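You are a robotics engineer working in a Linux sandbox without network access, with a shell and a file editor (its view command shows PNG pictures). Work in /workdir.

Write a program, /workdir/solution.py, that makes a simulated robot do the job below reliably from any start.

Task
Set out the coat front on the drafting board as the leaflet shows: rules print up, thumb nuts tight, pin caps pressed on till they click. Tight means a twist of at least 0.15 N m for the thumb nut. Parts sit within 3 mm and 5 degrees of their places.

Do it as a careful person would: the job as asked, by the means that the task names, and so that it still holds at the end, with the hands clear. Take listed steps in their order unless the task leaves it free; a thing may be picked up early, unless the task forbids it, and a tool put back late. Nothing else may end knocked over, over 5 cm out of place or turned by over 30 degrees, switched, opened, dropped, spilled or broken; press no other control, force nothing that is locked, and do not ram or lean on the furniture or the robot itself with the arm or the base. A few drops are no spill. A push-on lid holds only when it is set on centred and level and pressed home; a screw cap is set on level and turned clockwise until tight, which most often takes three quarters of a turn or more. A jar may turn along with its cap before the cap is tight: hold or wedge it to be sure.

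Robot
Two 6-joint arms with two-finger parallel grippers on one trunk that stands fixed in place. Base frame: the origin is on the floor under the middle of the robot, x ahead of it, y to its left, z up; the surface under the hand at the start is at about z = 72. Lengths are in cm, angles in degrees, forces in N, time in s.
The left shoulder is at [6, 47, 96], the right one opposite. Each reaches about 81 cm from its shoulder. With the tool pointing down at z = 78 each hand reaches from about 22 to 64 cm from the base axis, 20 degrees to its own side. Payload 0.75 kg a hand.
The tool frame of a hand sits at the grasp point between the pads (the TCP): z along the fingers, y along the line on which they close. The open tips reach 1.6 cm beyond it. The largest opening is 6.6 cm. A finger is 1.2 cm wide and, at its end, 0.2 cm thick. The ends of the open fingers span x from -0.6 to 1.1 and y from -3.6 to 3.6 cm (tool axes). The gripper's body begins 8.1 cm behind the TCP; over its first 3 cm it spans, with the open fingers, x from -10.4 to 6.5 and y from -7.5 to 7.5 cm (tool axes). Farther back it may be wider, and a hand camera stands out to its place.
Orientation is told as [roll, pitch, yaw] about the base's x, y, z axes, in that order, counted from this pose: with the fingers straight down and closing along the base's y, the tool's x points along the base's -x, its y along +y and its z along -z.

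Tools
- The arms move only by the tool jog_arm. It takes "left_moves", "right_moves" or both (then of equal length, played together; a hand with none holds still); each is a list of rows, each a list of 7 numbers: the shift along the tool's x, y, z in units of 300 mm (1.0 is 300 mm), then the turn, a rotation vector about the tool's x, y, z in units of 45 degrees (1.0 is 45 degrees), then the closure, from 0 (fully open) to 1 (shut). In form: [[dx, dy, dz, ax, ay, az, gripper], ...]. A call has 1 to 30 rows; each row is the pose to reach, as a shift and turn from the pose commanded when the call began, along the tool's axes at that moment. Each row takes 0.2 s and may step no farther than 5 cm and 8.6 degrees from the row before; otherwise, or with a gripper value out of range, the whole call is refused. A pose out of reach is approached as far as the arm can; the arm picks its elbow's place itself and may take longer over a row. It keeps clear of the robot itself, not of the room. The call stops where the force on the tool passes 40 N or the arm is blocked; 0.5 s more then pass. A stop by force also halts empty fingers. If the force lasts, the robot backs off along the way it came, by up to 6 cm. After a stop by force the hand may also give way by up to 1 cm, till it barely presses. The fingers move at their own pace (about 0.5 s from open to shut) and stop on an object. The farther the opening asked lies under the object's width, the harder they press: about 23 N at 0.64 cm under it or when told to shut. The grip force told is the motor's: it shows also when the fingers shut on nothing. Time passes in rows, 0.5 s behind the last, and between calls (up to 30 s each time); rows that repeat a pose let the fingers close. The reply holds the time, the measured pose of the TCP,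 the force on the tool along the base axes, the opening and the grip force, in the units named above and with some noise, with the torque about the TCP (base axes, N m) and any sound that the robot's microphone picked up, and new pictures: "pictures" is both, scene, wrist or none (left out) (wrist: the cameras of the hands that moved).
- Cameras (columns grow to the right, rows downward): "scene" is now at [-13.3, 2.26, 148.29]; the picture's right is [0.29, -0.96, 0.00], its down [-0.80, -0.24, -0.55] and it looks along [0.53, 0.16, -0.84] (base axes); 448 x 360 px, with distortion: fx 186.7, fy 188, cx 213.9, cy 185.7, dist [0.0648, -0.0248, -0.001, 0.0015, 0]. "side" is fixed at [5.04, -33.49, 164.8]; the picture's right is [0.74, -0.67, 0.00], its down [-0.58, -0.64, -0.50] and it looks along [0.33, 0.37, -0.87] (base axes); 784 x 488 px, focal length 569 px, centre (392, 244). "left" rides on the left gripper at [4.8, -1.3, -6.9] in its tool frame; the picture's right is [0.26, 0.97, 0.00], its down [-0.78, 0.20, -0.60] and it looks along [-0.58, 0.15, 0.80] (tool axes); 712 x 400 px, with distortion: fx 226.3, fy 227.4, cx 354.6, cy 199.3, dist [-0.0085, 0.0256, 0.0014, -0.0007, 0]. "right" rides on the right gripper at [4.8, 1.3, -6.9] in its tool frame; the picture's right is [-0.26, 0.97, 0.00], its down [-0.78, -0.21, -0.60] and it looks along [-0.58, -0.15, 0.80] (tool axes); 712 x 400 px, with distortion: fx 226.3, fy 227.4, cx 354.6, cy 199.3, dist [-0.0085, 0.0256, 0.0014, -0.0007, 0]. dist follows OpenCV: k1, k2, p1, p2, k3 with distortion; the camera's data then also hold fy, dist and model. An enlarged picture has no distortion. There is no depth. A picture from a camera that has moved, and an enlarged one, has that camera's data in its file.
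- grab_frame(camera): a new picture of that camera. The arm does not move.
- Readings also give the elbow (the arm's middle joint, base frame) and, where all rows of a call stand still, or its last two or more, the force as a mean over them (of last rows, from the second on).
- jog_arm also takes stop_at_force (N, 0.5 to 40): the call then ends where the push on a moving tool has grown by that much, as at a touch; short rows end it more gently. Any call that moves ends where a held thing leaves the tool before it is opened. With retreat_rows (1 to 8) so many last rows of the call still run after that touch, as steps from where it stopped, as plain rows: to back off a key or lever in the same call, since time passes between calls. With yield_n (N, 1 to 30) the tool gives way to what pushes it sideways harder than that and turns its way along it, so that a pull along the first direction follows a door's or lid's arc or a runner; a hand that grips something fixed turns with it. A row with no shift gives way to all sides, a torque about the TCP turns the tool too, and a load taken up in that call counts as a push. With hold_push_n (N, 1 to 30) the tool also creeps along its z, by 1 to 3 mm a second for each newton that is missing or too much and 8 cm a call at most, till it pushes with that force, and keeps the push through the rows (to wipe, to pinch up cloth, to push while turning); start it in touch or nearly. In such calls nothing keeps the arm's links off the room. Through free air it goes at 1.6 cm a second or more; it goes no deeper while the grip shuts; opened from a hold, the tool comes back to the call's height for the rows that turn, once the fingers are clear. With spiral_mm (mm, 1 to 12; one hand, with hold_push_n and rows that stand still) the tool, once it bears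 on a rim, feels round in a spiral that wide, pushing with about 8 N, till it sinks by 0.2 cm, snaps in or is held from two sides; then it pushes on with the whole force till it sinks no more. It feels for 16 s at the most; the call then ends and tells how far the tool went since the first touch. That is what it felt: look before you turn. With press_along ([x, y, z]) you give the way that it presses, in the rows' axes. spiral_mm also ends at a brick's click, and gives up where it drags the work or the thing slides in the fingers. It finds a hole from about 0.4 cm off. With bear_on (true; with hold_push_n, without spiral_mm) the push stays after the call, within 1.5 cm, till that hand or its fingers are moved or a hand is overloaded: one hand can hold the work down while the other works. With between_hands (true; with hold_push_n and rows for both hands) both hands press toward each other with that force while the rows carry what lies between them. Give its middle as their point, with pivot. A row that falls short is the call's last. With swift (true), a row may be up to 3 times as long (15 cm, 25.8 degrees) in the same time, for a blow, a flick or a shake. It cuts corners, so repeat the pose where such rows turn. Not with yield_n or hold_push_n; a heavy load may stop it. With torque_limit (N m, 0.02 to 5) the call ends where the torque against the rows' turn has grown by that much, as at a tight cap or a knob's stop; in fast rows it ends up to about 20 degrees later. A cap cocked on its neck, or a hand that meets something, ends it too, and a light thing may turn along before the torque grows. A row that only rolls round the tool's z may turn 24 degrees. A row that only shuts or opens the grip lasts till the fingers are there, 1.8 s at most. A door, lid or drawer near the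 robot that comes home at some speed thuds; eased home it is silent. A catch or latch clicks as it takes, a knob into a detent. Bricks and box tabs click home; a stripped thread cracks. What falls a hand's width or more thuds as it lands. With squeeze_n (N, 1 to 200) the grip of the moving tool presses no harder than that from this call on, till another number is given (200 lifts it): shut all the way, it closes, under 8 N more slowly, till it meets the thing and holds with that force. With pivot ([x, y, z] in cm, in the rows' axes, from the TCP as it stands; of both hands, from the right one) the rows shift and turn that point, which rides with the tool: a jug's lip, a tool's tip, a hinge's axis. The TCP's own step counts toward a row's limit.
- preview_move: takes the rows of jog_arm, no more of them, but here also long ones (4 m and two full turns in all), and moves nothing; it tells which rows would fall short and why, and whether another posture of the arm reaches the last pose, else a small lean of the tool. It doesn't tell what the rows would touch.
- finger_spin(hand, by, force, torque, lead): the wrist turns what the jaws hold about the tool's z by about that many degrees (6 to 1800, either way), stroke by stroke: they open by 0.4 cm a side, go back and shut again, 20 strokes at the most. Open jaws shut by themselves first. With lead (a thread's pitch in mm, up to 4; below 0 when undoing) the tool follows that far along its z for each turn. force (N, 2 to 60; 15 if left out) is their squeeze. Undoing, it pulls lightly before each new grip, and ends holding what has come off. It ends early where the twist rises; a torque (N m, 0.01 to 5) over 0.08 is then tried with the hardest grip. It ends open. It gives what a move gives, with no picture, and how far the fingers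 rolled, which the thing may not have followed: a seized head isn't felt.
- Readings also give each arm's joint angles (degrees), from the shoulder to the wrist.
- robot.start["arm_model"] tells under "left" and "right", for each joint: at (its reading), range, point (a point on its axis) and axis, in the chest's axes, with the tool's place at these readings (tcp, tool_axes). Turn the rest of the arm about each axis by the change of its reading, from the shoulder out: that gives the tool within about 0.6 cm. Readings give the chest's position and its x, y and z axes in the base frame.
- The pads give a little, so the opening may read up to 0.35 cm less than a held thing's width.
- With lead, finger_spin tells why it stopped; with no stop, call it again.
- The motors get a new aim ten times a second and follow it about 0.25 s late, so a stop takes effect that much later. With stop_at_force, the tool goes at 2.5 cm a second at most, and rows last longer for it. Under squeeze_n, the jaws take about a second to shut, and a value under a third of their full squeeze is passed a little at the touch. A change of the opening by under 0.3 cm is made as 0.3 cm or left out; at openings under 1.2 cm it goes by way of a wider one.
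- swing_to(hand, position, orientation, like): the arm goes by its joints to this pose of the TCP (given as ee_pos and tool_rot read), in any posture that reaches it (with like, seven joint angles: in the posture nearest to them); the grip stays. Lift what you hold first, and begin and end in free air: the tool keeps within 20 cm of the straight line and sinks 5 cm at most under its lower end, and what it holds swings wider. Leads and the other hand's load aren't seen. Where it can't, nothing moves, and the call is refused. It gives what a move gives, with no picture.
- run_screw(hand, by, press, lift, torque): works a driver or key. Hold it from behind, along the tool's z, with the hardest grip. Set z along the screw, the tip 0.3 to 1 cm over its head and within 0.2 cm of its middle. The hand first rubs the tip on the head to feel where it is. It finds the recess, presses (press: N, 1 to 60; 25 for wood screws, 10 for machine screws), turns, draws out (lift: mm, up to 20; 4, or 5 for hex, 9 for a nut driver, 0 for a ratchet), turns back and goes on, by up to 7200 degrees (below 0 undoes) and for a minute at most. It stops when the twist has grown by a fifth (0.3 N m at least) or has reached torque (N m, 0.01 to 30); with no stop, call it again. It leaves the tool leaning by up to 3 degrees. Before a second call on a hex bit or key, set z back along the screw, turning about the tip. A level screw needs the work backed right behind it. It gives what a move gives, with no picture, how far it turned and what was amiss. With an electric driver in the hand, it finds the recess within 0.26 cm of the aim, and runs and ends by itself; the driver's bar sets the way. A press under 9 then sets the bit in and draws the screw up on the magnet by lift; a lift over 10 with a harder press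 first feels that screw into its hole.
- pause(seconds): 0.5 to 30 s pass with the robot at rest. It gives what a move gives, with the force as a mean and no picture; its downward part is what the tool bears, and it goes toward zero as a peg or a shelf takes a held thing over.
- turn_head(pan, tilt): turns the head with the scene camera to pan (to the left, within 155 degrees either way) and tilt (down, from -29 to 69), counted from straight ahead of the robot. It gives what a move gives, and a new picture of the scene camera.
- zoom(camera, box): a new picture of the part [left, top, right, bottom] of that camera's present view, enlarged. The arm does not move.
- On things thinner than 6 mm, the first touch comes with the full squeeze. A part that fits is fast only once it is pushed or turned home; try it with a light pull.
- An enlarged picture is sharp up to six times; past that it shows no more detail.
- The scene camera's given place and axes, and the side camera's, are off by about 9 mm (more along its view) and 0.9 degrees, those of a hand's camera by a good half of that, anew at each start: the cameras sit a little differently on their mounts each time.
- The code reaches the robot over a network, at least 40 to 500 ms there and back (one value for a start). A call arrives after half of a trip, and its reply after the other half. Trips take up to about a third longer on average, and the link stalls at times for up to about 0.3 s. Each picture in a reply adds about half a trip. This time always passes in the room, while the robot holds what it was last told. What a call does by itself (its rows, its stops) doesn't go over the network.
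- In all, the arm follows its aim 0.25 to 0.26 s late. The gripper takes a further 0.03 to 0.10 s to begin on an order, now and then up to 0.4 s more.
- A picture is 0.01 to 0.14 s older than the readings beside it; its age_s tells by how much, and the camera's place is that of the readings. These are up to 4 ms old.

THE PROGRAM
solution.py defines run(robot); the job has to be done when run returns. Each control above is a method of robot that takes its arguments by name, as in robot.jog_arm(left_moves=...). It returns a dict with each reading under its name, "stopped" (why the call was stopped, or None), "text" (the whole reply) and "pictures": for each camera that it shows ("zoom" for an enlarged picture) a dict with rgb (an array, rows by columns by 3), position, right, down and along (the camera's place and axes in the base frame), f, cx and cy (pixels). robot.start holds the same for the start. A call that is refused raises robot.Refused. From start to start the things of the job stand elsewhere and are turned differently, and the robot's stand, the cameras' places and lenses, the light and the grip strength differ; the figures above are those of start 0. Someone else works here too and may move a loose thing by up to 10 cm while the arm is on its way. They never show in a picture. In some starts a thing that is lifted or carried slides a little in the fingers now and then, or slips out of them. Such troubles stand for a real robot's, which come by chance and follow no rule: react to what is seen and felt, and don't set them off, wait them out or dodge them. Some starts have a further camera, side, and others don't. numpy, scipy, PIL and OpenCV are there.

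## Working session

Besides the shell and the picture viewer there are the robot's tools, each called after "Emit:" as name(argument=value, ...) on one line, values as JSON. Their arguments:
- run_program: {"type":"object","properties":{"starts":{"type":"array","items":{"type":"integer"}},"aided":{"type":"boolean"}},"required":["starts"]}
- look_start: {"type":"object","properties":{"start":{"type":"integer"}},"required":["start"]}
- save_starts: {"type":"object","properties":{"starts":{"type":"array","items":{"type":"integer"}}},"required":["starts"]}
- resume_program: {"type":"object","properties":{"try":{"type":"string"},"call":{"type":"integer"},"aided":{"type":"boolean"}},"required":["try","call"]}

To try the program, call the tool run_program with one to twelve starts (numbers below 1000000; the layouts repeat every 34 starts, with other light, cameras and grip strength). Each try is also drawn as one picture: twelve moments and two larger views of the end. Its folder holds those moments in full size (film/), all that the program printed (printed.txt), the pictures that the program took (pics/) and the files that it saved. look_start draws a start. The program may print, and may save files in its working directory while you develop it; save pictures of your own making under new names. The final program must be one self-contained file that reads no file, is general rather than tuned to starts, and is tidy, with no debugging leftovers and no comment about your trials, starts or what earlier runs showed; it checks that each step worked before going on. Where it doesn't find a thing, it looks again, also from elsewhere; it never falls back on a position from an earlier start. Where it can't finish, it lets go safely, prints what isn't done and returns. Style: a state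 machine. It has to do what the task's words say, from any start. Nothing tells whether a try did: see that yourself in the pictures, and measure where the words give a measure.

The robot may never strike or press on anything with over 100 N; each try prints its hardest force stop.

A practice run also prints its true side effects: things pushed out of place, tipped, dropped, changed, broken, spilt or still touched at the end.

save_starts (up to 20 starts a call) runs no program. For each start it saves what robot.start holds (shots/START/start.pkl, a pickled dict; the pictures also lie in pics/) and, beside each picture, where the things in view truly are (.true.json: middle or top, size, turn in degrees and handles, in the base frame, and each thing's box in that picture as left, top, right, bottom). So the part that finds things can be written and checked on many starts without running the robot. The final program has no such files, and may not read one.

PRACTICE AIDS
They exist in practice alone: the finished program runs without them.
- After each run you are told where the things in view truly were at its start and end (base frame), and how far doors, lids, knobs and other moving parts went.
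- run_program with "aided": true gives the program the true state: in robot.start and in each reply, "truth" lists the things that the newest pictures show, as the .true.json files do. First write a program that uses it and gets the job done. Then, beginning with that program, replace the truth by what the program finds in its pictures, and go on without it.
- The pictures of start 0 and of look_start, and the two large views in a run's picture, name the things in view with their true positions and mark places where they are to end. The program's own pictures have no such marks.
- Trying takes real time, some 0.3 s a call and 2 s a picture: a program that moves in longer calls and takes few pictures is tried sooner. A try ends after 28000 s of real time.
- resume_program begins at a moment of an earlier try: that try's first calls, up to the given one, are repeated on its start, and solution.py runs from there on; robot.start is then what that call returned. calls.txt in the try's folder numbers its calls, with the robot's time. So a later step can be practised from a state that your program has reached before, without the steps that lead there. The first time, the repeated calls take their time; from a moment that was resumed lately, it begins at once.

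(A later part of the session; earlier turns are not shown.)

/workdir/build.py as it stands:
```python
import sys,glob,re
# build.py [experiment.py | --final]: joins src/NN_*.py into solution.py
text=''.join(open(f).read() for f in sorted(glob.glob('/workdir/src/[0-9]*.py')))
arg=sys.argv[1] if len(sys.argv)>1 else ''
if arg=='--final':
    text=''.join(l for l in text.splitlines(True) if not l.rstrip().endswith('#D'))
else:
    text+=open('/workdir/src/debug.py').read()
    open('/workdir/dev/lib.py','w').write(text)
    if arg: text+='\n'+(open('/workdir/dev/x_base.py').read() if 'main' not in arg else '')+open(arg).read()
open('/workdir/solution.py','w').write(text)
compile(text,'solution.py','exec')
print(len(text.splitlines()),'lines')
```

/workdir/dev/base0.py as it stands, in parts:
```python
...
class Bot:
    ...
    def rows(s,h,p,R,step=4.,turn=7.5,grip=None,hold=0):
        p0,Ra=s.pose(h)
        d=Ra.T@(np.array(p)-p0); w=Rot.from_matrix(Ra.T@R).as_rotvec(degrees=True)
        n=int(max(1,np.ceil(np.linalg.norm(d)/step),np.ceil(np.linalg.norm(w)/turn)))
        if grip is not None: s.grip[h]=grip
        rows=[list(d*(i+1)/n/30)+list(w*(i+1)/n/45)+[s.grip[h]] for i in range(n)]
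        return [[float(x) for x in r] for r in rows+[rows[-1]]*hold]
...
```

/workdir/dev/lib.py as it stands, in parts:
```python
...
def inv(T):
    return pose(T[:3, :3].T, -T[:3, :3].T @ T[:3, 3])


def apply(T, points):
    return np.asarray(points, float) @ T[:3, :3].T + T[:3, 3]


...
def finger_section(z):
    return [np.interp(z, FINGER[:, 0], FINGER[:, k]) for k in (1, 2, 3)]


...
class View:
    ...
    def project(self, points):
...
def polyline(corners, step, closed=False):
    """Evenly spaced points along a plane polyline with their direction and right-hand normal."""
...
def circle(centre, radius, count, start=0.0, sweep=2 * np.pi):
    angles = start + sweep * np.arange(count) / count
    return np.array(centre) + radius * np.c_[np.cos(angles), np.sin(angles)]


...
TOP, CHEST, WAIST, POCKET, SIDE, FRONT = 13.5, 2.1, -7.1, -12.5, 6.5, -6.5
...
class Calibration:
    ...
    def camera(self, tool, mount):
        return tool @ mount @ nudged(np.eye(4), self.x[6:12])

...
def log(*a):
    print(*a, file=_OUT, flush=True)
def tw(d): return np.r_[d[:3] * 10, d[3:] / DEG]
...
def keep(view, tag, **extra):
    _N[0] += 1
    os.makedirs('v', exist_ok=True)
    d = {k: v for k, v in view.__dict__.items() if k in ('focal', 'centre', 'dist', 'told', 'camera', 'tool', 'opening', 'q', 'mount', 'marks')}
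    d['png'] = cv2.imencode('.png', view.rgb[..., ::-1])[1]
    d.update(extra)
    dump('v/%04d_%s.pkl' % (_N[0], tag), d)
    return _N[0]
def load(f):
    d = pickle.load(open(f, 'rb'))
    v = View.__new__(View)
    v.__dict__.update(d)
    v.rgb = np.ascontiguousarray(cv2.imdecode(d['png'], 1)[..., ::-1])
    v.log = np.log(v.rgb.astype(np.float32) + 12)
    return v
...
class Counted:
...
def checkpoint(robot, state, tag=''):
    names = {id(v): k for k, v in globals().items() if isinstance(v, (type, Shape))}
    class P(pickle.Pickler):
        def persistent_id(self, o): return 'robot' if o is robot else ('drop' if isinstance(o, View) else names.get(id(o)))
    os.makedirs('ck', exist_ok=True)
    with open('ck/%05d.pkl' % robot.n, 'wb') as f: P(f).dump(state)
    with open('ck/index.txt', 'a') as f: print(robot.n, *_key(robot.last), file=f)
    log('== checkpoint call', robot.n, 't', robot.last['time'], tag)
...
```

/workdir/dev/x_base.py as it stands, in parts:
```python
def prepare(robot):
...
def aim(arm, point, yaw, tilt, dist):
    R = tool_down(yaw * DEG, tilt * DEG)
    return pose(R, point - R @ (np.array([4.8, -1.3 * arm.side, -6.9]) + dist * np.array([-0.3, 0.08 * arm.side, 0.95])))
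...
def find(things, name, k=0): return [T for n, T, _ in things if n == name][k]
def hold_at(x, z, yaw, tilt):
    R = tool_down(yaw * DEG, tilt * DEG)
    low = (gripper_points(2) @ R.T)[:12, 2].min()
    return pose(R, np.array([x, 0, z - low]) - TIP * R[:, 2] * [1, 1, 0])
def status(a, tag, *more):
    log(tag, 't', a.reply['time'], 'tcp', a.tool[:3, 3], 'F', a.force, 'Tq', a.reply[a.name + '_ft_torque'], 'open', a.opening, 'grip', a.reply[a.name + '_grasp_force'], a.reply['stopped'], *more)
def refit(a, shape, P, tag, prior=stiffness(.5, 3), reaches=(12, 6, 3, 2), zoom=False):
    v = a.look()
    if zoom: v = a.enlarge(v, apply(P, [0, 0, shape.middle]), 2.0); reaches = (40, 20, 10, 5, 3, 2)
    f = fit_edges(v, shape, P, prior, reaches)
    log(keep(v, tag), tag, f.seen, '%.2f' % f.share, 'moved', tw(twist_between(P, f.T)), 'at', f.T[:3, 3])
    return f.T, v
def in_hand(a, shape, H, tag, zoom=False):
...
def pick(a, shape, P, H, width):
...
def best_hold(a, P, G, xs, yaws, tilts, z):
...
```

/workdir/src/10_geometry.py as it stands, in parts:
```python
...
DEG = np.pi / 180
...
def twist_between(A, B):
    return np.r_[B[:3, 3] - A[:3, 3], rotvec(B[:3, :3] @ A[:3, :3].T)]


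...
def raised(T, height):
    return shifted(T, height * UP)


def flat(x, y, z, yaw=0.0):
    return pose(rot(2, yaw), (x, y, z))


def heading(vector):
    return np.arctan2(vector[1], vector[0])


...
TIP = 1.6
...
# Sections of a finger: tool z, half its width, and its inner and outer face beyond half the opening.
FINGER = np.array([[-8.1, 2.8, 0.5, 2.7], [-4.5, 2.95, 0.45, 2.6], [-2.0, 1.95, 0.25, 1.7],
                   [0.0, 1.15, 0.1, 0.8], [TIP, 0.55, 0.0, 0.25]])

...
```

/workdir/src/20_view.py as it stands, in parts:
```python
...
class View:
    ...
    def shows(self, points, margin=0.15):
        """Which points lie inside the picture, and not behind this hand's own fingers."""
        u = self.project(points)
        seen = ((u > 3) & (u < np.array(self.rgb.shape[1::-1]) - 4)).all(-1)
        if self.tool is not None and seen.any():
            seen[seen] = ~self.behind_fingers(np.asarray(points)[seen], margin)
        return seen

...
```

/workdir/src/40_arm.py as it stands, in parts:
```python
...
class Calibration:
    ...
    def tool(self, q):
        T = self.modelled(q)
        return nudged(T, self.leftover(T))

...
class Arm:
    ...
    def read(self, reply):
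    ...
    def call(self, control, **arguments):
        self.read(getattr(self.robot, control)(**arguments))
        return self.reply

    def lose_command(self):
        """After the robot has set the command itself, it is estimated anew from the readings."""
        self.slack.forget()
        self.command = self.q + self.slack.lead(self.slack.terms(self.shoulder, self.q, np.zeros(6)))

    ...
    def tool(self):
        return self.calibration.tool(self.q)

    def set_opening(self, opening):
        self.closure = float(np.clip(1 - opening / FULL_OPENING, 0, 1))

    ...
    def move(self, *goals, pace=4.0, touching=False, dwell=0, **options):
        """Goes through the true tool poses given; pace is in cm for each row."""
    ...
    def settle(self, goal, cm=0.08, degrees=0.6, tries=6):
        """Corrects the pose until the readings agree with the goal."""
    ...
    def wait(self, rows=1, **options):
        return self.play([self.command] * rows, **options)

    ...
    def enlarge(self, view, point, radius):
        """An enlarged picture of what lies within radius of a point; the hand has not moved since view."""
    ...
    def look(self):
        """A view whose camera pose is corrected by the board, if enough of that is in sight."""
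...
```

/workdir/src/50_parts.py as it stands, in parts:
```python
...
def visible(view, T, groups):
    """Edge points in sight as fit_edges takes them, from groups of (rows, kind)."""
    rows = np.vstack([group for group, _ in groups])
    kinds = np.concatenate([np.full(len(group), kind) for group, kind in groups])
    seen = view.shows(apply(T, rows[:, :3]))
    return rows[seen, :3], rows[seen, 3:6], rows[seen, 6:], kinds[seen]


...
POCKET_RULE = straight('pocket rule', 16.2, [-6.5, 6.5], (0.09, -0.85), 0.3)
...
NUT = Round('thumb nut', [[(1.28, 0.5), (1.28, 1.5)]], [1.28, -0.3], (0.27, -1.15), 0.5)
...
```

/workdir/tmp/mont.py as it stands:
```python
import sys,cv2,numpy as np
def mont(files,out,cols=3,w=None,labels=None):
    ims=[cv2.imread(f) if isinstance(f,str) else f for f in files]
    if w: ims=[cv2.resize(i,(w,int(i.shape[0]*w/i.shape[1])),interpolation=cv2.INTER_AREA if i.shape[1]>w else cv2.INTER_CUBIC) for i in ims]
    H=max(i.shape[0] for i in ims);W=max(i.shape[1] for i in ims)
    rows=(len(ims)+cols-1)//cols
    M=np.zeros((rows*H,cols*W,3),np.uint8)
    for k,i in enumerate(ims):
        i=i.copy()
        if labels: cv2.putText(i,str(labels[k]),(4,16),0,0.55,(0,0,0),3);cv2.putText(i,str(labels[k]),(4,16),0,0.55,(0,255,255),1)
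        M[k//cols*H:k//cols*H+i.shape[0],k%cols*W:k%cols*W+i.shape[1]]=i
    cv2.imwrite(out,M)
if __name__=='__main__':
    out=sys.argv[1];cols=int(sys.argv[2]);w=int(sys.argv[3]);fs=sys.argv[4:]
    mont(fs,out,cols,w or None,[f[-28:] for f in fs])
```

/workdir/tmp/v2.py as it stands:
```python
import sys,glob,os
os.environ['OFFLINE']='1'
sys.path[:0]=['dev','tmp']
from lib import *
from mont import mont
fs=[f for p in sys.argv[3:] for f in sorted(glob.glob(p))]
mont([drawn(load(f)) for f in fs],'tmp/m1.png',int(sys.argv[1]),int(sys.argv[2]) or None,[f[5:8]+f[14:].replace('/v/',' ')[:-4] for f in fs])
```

```bash
cd /workdir && d=$(ls -d runs/* | tail -1); echo $d; cat $d/out.txt
```

```text
runs/016_start0
restore (np.float64(0.0), '/workdir/runs/015_start0/ck/index.txt', 45)
hold (np.float64(6.295070951619859), -2, 0, 0, array([37.38, 37.73, 58.08, 58.19]))
1 far 195 0.98 moved [-0.83  0.77 -2.49  0.2  -0.73 -0.14] at [45.27 45.9  73.35]
2 near 187 0.96 moved [ 0.37 -0.15  0.21 -0.05  0.25  0.01] at [45.31 45.89 73.37]
down t 186.6 tcp [43.23 45.91 75.01] F [ 8.1  0.  -5.7] Tq [-0.02, 0.11, -0.05] open 3.41 grip 0.1 None [-0.66 -0.53  0.09  0.17 -0.   -0.16]
shut t 188.0 tcp [43.1  45.83 75.  ] F [ 7.9 -1.3 -0.1] Tq [0.04, 0.11, -0.02] open 1.9 grip 22.8 None [-1.98 -1.31 -0.02 -0.04  0.09  0.14]
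lifted t 189.3 tcp [43.21 45.94 79.98] F [ 0.3 -0.4 -6.8] Tq [0.0, -0.09, 0.05] open 1.9 grip 23.1 None
3 lifted 47 0.94 hold change [ 0.29  1.26 -2.11  0.29 -0.85 -0.37] board 0 0 [0. 0. 0. 0. 0. 0.]
4 over 41 0.95 hold change [-0.1   0.01  1.77  1.44 -0.76  0.99] board 63 62 [ 0.01  0.25 -0.15  0.05 -0.05 -0.01]
5 settled 44 0.91 hold change [-0.31 -0.15  0.54  0.33 -0.99 -0.37] board 68 64 [ 0.15 -0.16 -0.08  0.02  0.1  -0.06]
start t 202.6 tcp [49.68  8.76 77.92] F [ 15.1 -12.6  -3.7] Tq [0.12, -0.02, 0.07] open 1.9 grip 22.9 None [-1.49  0.94 22.28 -0.64  0.07  0.69]
== checkpoint call 62 t 202.6 over
z 2.3 t 203.5 tcp [49.97  8.64 78.02] F [-15.6  13.8   2.9] Tq [-0.1, -0.03, 0.16] open 1.9 grip 23.0 None [ 1.57 -0.16  0.46 -0.21  0.16  0.05]
6 going 44 0.93 hold change [-0.04 -0.33  0.33 -0.19 -0.27 -0.13] board 68 67 [-0.29  0.   -0.16  0.09 -0.02  0.  ]
z 2.0 t 204.8 tcp [50.05  8.6  77.95] F [ 11.9 -11.2  -2.2] Tq [-0.03, 0.13, -0.08] open 1.9 grip 23.1 None [ 2.55 -0.52  2.71 -0.22 -0.02 -0.08]
7 going 43 0.95 hold change [-0.07 -0.54  0.45 -0.06 -0.39 -0.21] board 62 62 [ 0.11  0.07  0.08  0.05 -0.02  0.02]
z 1.7 t 206.1 tcp [49.99  8.62 77.74] F [ 6.4 -5.2 -2.3] Tq [-0.15, -0.07, -0.04] open 1.9 grip 23.1 None [ 1.99 -0.36  3.6  -0.33 -0.21 -0.13]
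8 going 43 0.93 hold change [-0.34 -0.36  0.18 -0.15 -0.85 -0.19] board 63 61 [-0.14  0.17  0.14  0.06 -0.1  -0.  ]
z 1.4 t 207.3 tcp [50.01  8.6  77.57] F [ 9.9 -8.   8.1] Tq [0.11, 0.1, -0.04] open 1.9 grip 22.7 None [ 2.18 -0.55  4.89 -0.45 -0.38 -0.05]
9 going 45 0.89 hold change [-0.58 -0.13 -0.54  0.67 -1.81 -0.06] board 61 57 [ 0.22 -0.24  0.17  0.09 -0.06  0.03]
z 1.1 t 208.6 tcp [49.99  8.61 77.57] F [-4.6  5.7  9.4] Tq [0.06, 0.34, -0.03] open 1.9 grip 22.8 None [ 1.96 -0.45  7.8  -0.45 -0.38  0.12]
10 placed 192 0.91 moved [ 0.58 -0.89  3.23 -1.53  0.62  0.28] at [50.03 10.75 74.32]
hold (np.float64(6.750474123532682), -2, 0, 0, array([37.9 , 38.25, 48.16, 48.29]))
11 far 195 0.98 moved [-1.86  0.38 -2.54  0.18 -0.77 -0.13] at [45.48 51.06 73.35]
12 near 193 0.95 moved [ 0.23  0.13  0.39 -0.01  0.35  0.03] at [45.5  51.07 73.38]
down t 224.9 tcp [43.54 51.21 75.09] F [-5.4  0.   2.5] Tq [-0.03, 0.11, -0.08] open 3.51 grip 0.0 None [ 0.44  0.61  0.66 -0.03 -0.2   0.34]
shut t 226.2 tcp [43.55 51.2  75.07] F [-7.2  0.   4.3] Tq [0.02, -0.11, -0.08] open 1.9 grip 23.5 None [ 0.54  0.52  0.46 -0.03 -0.1   0.24]
lifted t 227.6 tcp [43.42 51.25 80.03] F [-0.6  0.1 -6.6] Tq [-0.08, -0.11, 0.07] open 1.9 grip 22.7 None
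13 lifted 46 0.91 hold change [-0.45 -0.65 -2.19  0.4  -0.54  0.22] board 0 0 [0. 0. 0. 0. 0. 0.]
14 over 39 0.97 hold change [ 0.53 -0.1   1.28  0.12  0.64  0.19] board 45 45 [ 0.24  0.15 -0.31 -0.18  0.32  0.01]
15 settled 40 0.97 hold change [ 0.26  0.17  0.18 -0.21 -0.   -0.02] board 45 45 [ 0.36 -0.13 -0.15 -0.17  0.26  0.06]
start t 238.2 tcp [36.86 10.04 78.2 ] F [ 8.  -8.8 -5.8] Tq [0.1, -0.02, 0.06] open 1.9 grip 23.5 None [-0.03 -0.61 25.91  0.28  0.24 -0.17]
== checkpoint call 83 t 238.2 over
z 2.3 t 239.2 tcp [36.88 10.14 77.93] F [ 2.2 -3.4  2.1] Tq [0.09, 0.11, -0.1] open 1.9 grip 23.0 None [ 0.1   0.26  0.08 -0.14  0.06  0.3 ]
16 going 39 1.00 hold change [-0.36  0.03 -0.05 -0.18  0.03  0.01] board 42 42 [ 0.4   0.25  0.01 -0.15  0.24  0.03]
z 2.0 t 240.3 tcp [36.91 10.21 77.85] F [ 0.7 -0.3  4. ] Tq [0.04, 0.11, 0.14] open 1.9 grip 22.9 None [ 0.56  1.05  2.29 -0.04 -0.02 -0.09]
17 going 45 1.00 hold change [ 0.05 -0.37 -0.45  0.57  0.27  0.04] board 44 44 [ 0.3  -0.08 -0.1  -0.21  0.31 -0.01]
z 1.7 t 241.6 tcp [36.95 10.06 77.72] F [-4.8  7.3  5.2] Tq [0.11, 0.08, -0.02] open 1.9 grip 23.3 None [ 0.89 -0.51  3.86 -0.26 -0.32  0.2 ]
18 going 39 1.00 hold change [-0.26  0.01 -0.37 -0.36  0.09 -0.04] board 45 45 [ 0.47 -0.07 -0.02 -0.13  0.28 -0.03]
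z 1.4 t 242.8 tcp [36.94 10.01 77.39] F [-2.6  4.2  4.8] Tq [0.27, 0.1, 0.11] open 1.9 grip 22.8 None [ 0.89 -1.06  3.61 -0.35 -0.21  0.1 ]
19 going 45 1.00 hold change [-0.16 -0.32 -0.06 -0.23  0.12 -0.3 ] board 45 45 [ 0.21 -0.18 -0.64 -0.14  0.29 -0.01]
z 1.1 t 244.1 tcp [36.96 10.02 77.19] F [-7.9 10.7  6.2] Tq [-0.16, -0.06, 0.08] open 1.9 grip 23.1 None [ 1.   -0.92  4.57 -0.25 -0.15 -0.01]
z 0.8 t 245.3 tcp [36.8  10.14 76.62] F [ 0.7 -0.4  3.6] Tq [0.07, 0.08, -0.12] open 1.9 grip 23.0 None [-0.46  0.3   1.89 -0.28 -0.33 -0.14]
z 0.5 t 246.5 tcp [36.86 10.11 76.42] F [-5.7  6.2  4.4] Tq [0.03, 0.09, -0.17] open 1.9 grip 22.9 None [-0.05 -0.05  2.91 -0.17 -0.13  0.27]
z 0.2 t 247.7 tcp [36.91 10.06 76.09] F [-5.4  5.8  3.1] Tq [0.06, 0.02, 0.01] open 1.9 grip 23.6 None [ 0.42 -0.51  2.53 -0.37 -0.02  0.15]
20 going 46 0.98 hold change [-0.46 -0.34 -0.52 -0.39 -0.4   0.07] board 39 39 [ 0.29 -0.17  0.26 -0.02  0.2  -0.07]
21 placed 191 0.86 moved [ 1.57 -0.21  9.17 -4.24 -0.36  0.85] at [37.18 11.99 74.92]
== checkpoint call 95 t 258.1 longs
```

```bash
cd /workdir && python3 tmp/v2.py 2 0 'runs/016_start0/v/000[2359]*' 'runs/016_start0/v/0010*' 'runs/016_start0/v/001[59]*' 'runs/016_start0/v/0021*'
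```

```text
(no output)
```

View /workdir/tmp/m1.png

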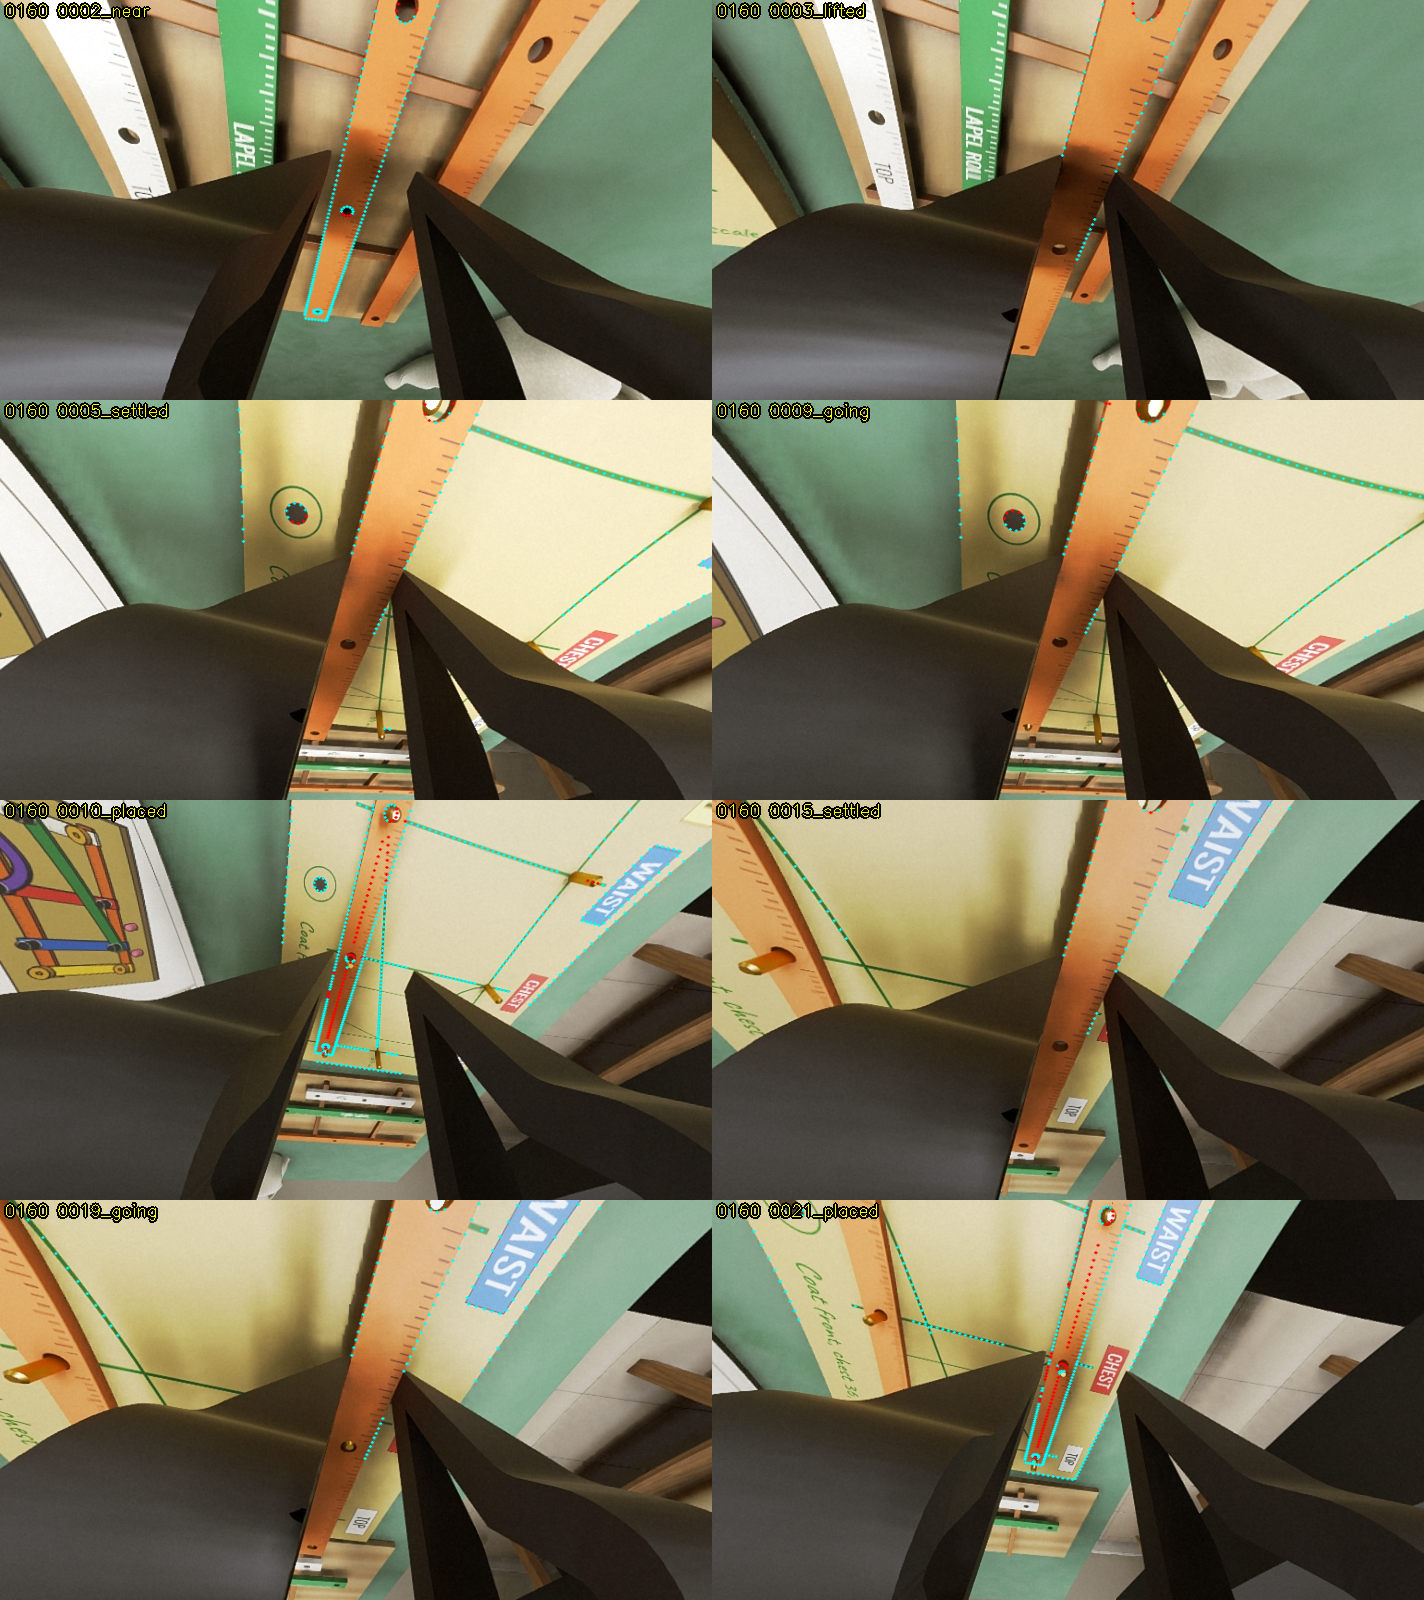

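```bash
cd /workdir && cat > tmp/f1.py <<'E'
import sys,glob,os
os.environ['OFFLINE']='1'
sys.path[:0]=['dev','tmp']
from lib import *
from mont import mont
ims=[]
for f in [f for p in sys.argv[1:] for f in sorted(glob.glob(p))]:
    v=load(f); print(f,v.opening,apply(inv(v.tool),v.camera[:3,3]))
    im=cv2.resize(np.clip((v.rgb[...,::-1]/255.)**.6*255,0,255).astype(np.uint8),None,fx=2,fy=2)
    for z in (1.6,1,0,-1,-2,-3,-4,-5,-6):
        h,i,o=finger_section(z)
        for s in (1,-1):
            c=[(x,s*(v.opening/2+y)) for x,y in ((h,i),(h,o),(-h,o),(-h,i))]
            P=polyline(c,.05,True)[:,:3]+[0,0,z]
            for u in v.project(apply(v.tool,P)): cv2.circle(im,tuple(np.clip(u*2+.5,-9,3000).astype(int).tolist()),1,(0,255,0) if s>0 else (255,0,255),-1)
    ims.append(im)
mont(ims,'tmp/m1.png',1)
E
python3 tmp/f1.py 'runs/016_start0/v/000[25]*'; ls runs/016_start0/film
```

```text
runs/016_start0/v/0002_near.pkl 3.41 [ 4.42 -1.74 -6.25]
runs/016_start0/v/0005_settled.pkl 1.9 [ 4.41 -1.81 -6.25]
00_0s.png
01_24s.png
02_38s.png
03_62s.png
04_77s.png
05_100s.png
06_119s.png
07_147s.png
08_170s.png
09_200s.png
10_223s.png
11_258s.png
```

View /workdir/tmp/m1.png

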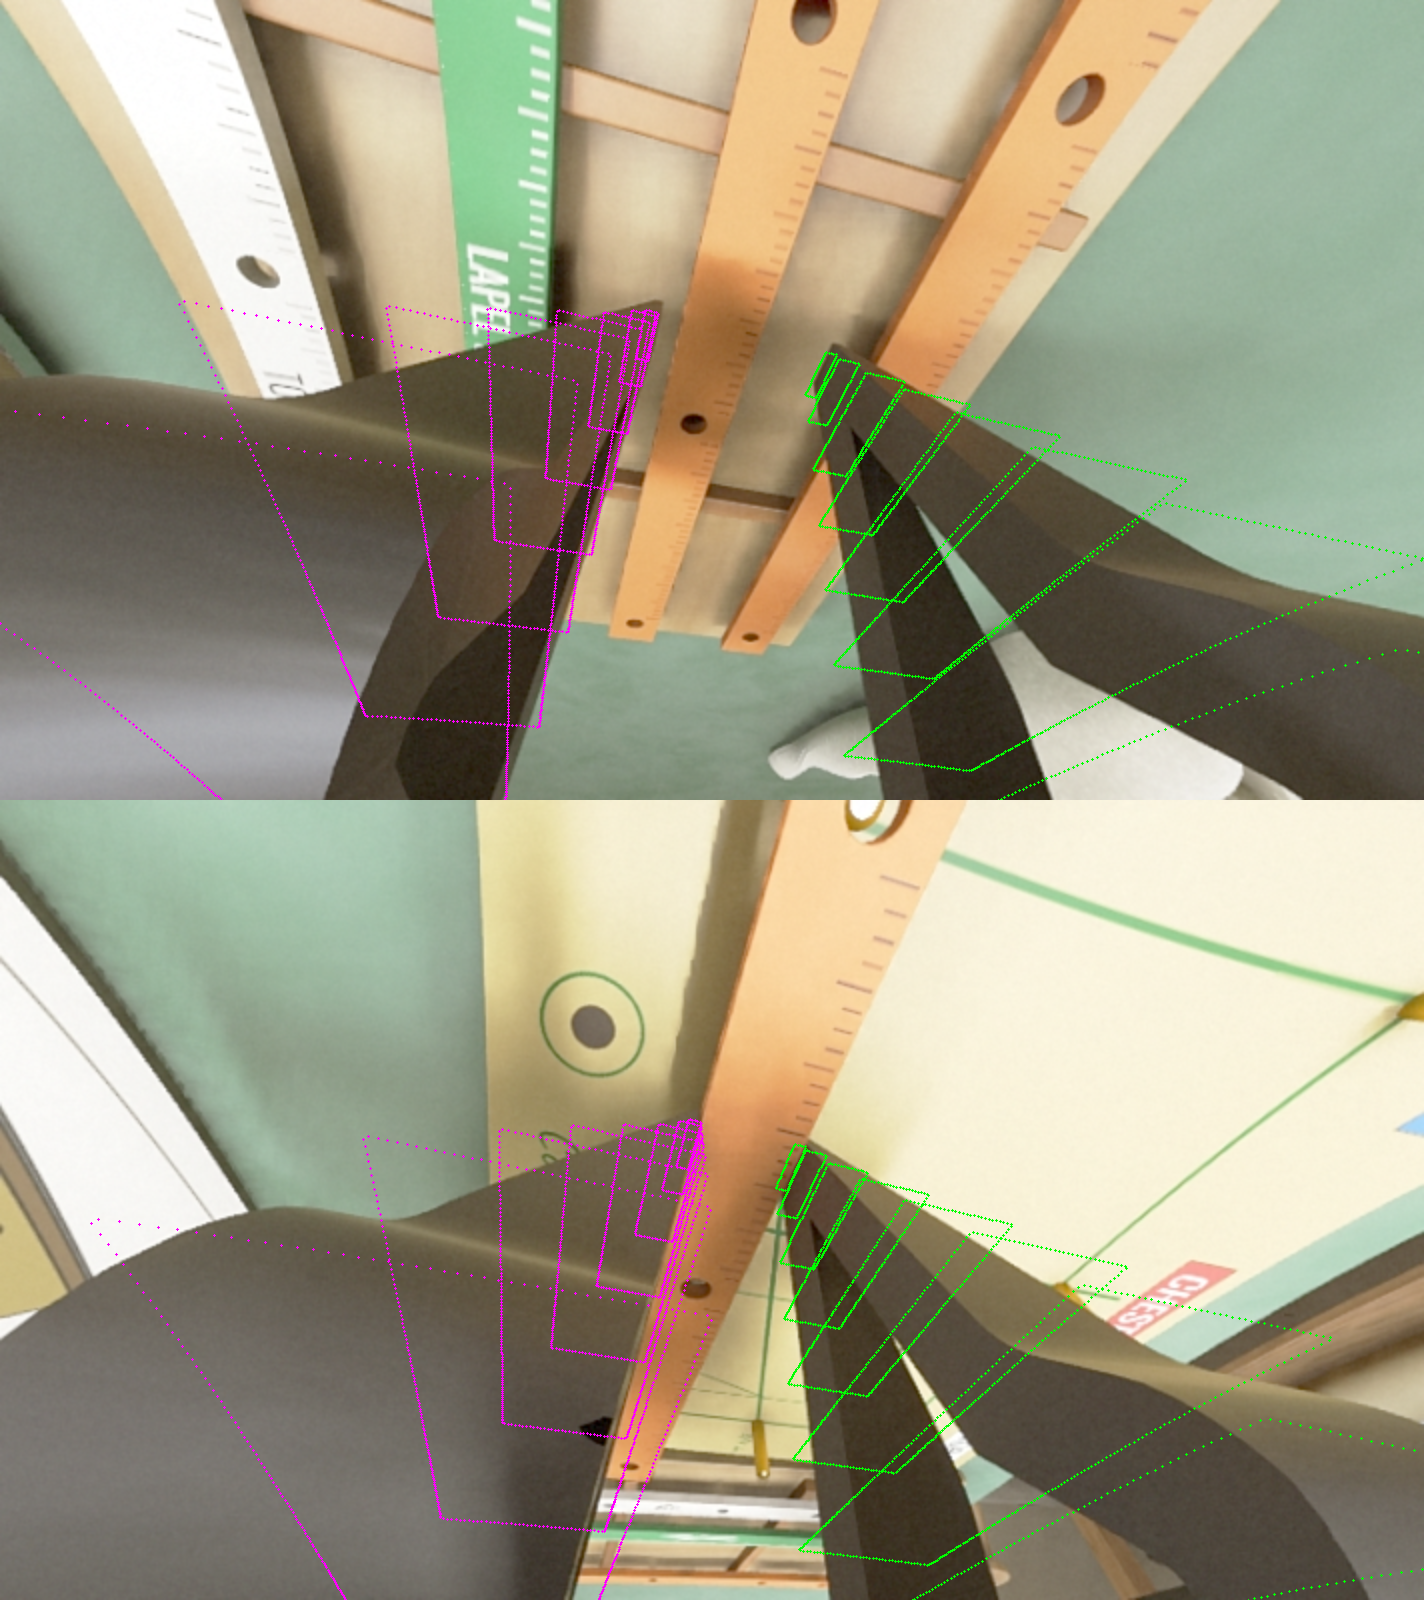

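```bash
cd /workdir && python3 - <<'E'
import cv2,sys,os
os.environ['OFFLINE']='1'
sys.path[:0]=['dev','tmp']
from lib import *
from mont import mont
a=cv2.imread('runs/016_start0/film.png'); print(a.shape)
b=cv2.imread('runs/016_start0/film/11_258s.png'); print(b.shape)
v=load('runs/016_start0/v/0021_placed.pkl').rgb[...,::-1]
w=load('runs/016_start0/v/0020_going.pkl').rgb[...,::-1]
mont([cv2.resize(x[0:400,260:440].copy(),None,fx=2.2,fy=2.2,interpolation=cv2.INTER_CUBIC) for x in (w,v)]+[a[a.shape[0]*3//5:,a.shape[1]//2:]],'tmp/m1.png',3)
E
```

```text
(1000, 1280, 3)
(400, 640, 3)
```

View /workdir/tmp/m1.png

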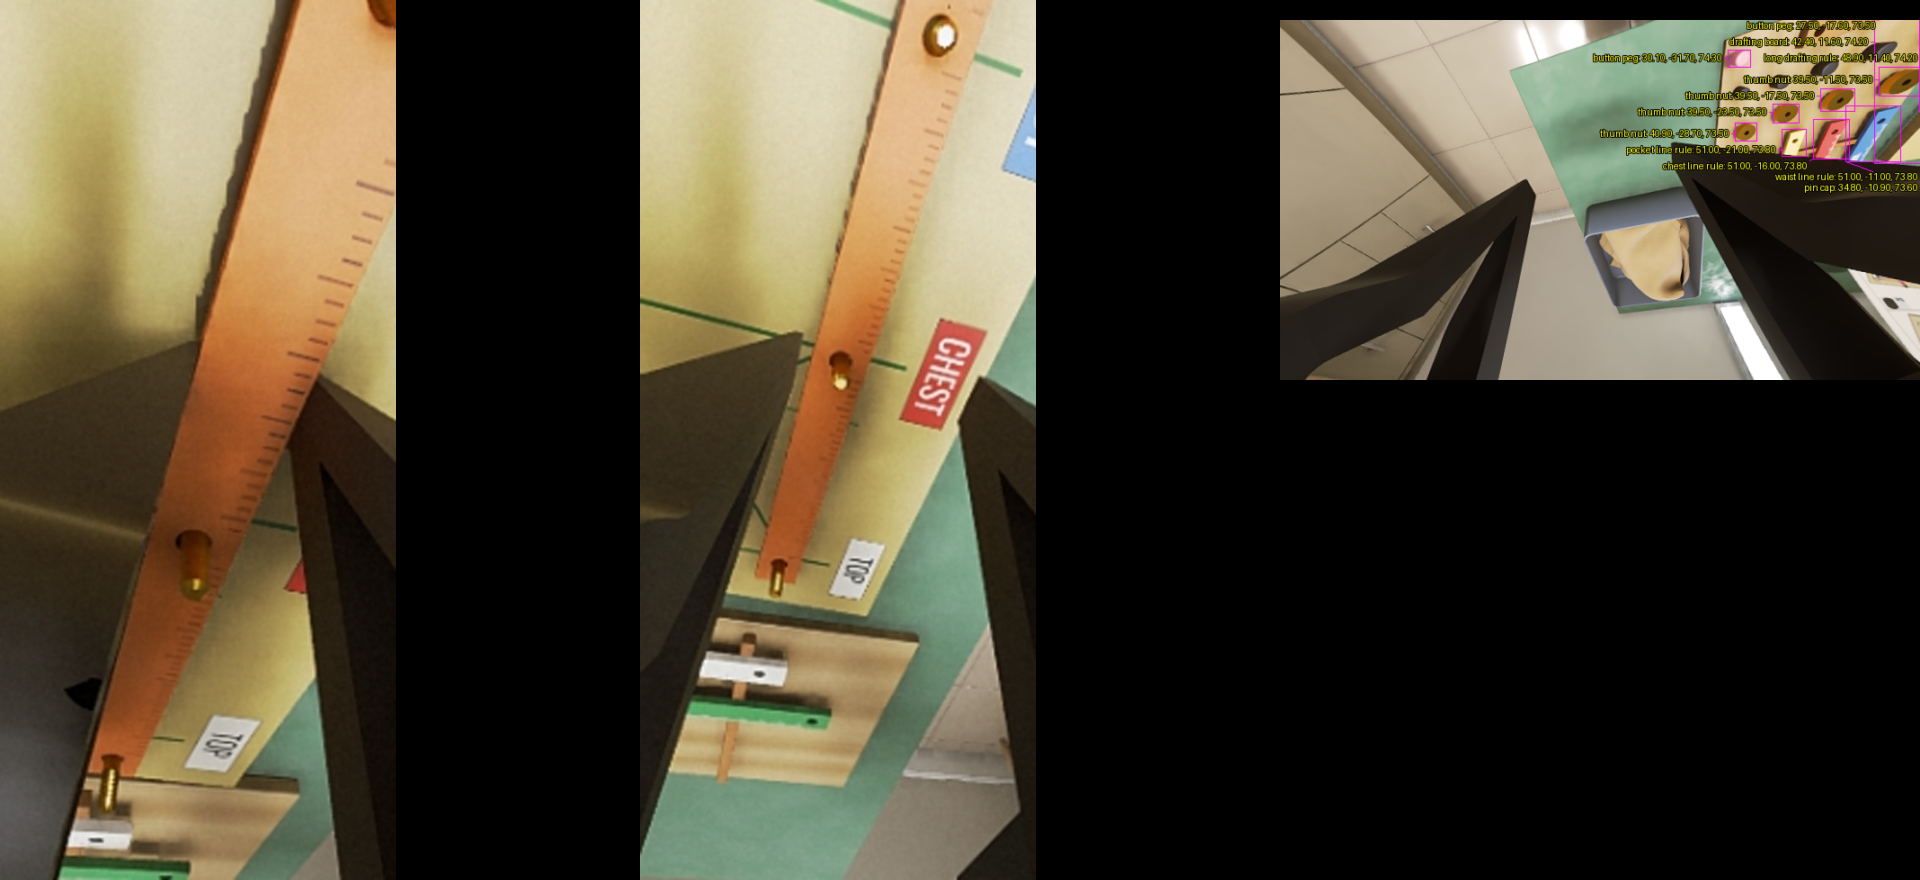

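```bash
cd /workdir && cat > tmp/sub.py <<'E'
def sub(f,a,b):
    t=open(f).read(); assert t.count(a)==1,(f,a,t.count(a)); open(f,'w').write(t.replace(a,b))
def cut(f,a,b,new):
    t=open(f).read(); i=t.index(a); j=t.index(b,i+1) if b else len(t); open(f,'w').write(t[:i]+new+t[j:])
E
python3 - <<'E'
import sys; sys.path[:0]=['tmp']
from sub import *
sub('src/10_geometry.py','''[[-8.1, 2.8, 0.5, 2.7], [-4.5, 2.95, 0.45, 2.6], [-2.0, 1.95, 0.25, 1.7],
                   [0.0, 1.15, 0.1, 0.8], [TIP, 0.55, 0.0, 0.25]]''','''[[-8.1, 2.8, 0.9, 2.7], [-4.5, 2.95, 0.62, 2.6], [-2.0, 1.95, 0.36, 1.7],
                   [0.0, 1.2, 0.16, 0.8], [TIP, 0.6, 0.0, 0.25]]''')
sub('src/50_parts.py','seen = view.shows(apply(T, rows[:, :3]))','seen = view.shows(apply(T, rows[:, :3]), 0.08)')
E
cat >> dev/x_base.py <<'E'
def put_rule(a, shape, G, H, top):
    a.move(raised(G, top + 2.5) @ H, raised(G, top + .4) @ H, dwell=1, pictures='wrist')
    H = in_hand(a, shape, H, 'over')
    a.settle(raised(G, top + .3) @ H); a.wait(pictures='wrist')
    H = in_hand(a, shape, H, 'settled')
    status(a, 'start', tw(twist_between(G, a.tool @ inv(H))))
    a.move(raised(G, -.5) @ H, pace=.3, touching=True, dwell=1, pictures='wrist'); status(a, 'down', tw(twist_between(G, a.tool @ inv(H))))
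    H2 = in_hand(a, shape, H, 'down')
    a.set_opening(3.2); a.wait(3); a.move(raised(a.tool, 8), pace=2, pictures='wrist')
    a.board.covers.append((shape, G))
    refit(a, shape, G, 'placed', np.diag(np.r_[.05, .05, .3, 1 * DEG, 1 * DEG, .2 * DEG] ** -2.))
E
cat > dev/x3.py <<'E'
def run(robot):
    robot = Counted(robot)
    S = prepare(robot); L, R, board, things = S['L'], S['R'], S['board'], S['things']
    a = R
    a.read(robot.pause(seconds=.5))
    T = find(things, 'thumb nut', 0)
    for yaw, tl, d in ((20, 0, 14), (20, 45, 13)):
        G = aim(R, T[:3, 3], yaw, tl, d); G[2, 3] = max(G[2, 3], 79)
        R.move(G, dwell=1, pictures='wrist'); v = R.look(); keep(R.enlarge(v, T[:3, 3], 1.8), 'z', target=T)
    R.move(raised(R.tool, 5))
    P = find(things, 'pocket line rule') @ flat(0, 0, -.2)
    G = board.T @ flat(POCKET, 0, .5, -np.pi / 2)
    H = best_hold(a, P, G, range(-3, 4), (0, 180), range(-30, 35, 5), 0.05)
    H = pick(a, POCKET_RULE, P, H, 2.0)
    put_rule(a, POCKET_RULE, G, H, 1.3)
    checkpoint(robot, S, 'pocket')
    P = flat(*T[:2, 3], 72.8, 40 * DEG)
    H = pick(a, NUT, P, hold_at(0, .5, 0, 0), 2.6)
    G = flat(*apply(board.T, [POCKET, SIDE, 1.8]), 0)
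    def goal(z):
        Q = a.tool @ inv(H); yaw = heading(-a.tool[:2, 0])
        return raised(G, z) @ flat(0, 0, 0, heading(Q[:2, 0]) - yaw + 50 * DEG) @ H
    a.move(goal(3), goal(.4), dwell=1, pictures='wrist')
    H = in_hand(a, NUT, H, 'over', True)
    g = goal(.25); a.settle(g, .05); a.wait(pictures='wrist')
    H = in_hand(a, NUT, H, 'settled', True); status(a, 'start', (a.tool @ inv(H))[:3, 3] - G[:3, 3])
    checkpoint(robot, dict(S, H=H, G=G), 'nut over')
    a.move(raised(g, -1.0), pace=.3, touching=True, dwell=1, pictures='wrist'); status(a, 'down', (a.tool @ inv(H))[:3, 3] - G[:3, 3])
    H2 = in_hand(a, NUT, H, 'down', True)
    checkpoint(robot, dict(S, H=H, G=G), 'nut down')
    for k in range(3):
        r = a.call('finger_spin', hand='right', by=360, force=20, torque=.25, lead=1.0); a.lose_command()
        log(r['text'].split('head pan')[-1], {k: v for k, v in r.items() if not any(s in k for s in ('left', 'right', 'chest', 'text', 'truth'))}); status(a, 'spun', (a.tool @ inv(H))[:3, 3] - G[:3, 3], a.q / DEG)
        log([(t['centre'], t['yaw'], t['tilt']) for t in robot.grab_frame(camera='right')['truth'] if t['name'] == 'thumb nut'])
    a.set_opening(4); a.move(raised(a.tool, 6), pictures='wrist'); refit(a, NUT, raised(G, -.8), 'nut', zoom=True)
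E
python3 build.py dev/x3.py
```

```text
1114 lines
```

Emit:
resume_program(try="016_start0", call=95, aided=true)

```text
start 0: the program ran to its end; ended at 390 s after 44 calls; force stops 0; side effects: none; picture: runs/017_start0/film.png
truly, at the start (base frame, cm): drafting board middle [42.4, 11.6, 74.2], turned 85.0 degrees; long drafting rule middle [44.5, 51.7, 73.8], turned -2.0 degrees; long drafting rule middle [44.2, 46.5, 73.8], turned -2.0 degrees; top line rule middle [43.8, 36.1, 73.8], turned -2.0 degrees; chest line rule middle [51.0, -16.0, 73.8], turned 0.0 degrees; waist line rule middle [51.0, -11.0, 73.8], turned 0.0 degrees; pocket line rule middle [51.0, -21.0, 73.8], turned 0.0 degrees; lapel rule middle [44.0, 41.3, 73.8], turned -2.0 degrees; armhole template middle [51.6, -28.1, 73.8], turned 0.0 degrees; button peg middle [30.1, -31.7, 74.3], turned 168.0 degrees; button peg middle [27.5, -17.6, 73.5], turned 36.0 degrees; thumb nut middle [39.5, -11.5, 73.5], turned 90.0 degrees; thumb nut middle [39.5, -17.5, 73.5], turned 90.0 degrees; thumb nut middle [39.5, -23.5, 73.5], turned 90.0 degrees; thumb nut middle [40.9, -28.7, 73.5], turned -175.0 degrees; pin cap middle [34.8, -10.9, 73.6], turned 90.0 degrees
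truly, at the end (base frame, cm): drafting board middle [42.4, 11.6, 74.2], turned 85.0 degrees; long drafting rule middle [36.0, 12.6, 74.2], turned 85.0 degrees; long drafting rule middle [50.2, 11.4, 75.0], turned 86.0 degrees; top line rule middle [43.8, 36.1, 73.8], turned -2.0 degrees; chest line rule middle [51.0, -16.0, 73.8], turned 0.0 degrees; waist line rule middle [51.0, -11.0, 73.8], turned 0.0 degrees; pocket line rule middle [41.2, -0.8, 75.5], turned -5.0 degrees; lapel rule middle [44.0, 41.3, 73.8], turned -2.0 degrees; armhole template middle [51.6, -28.1, 73.8], turned 0.0 degrees; button peg middle [30.1, -31.7, 74.3], turned 168.0 degrees; button peg middle [27.5, -17.6, 73.5], turned 36.0 degrees; thumb nut middle [34.8, -0.3, 76.3], turned -28.0 degrees; thumb nut middle [39.5, -17.5, 73.5], turned 90.0 degrees; thumb nut middle [39.5, -23.5, 73.5], turned 90.0 degrees; thumb nut middle [40.9, -28.7, 73.5], turned -175.0 degrees; pin cap middle [34.8, -10.9, 73.6], turned 90.0 degrees
```

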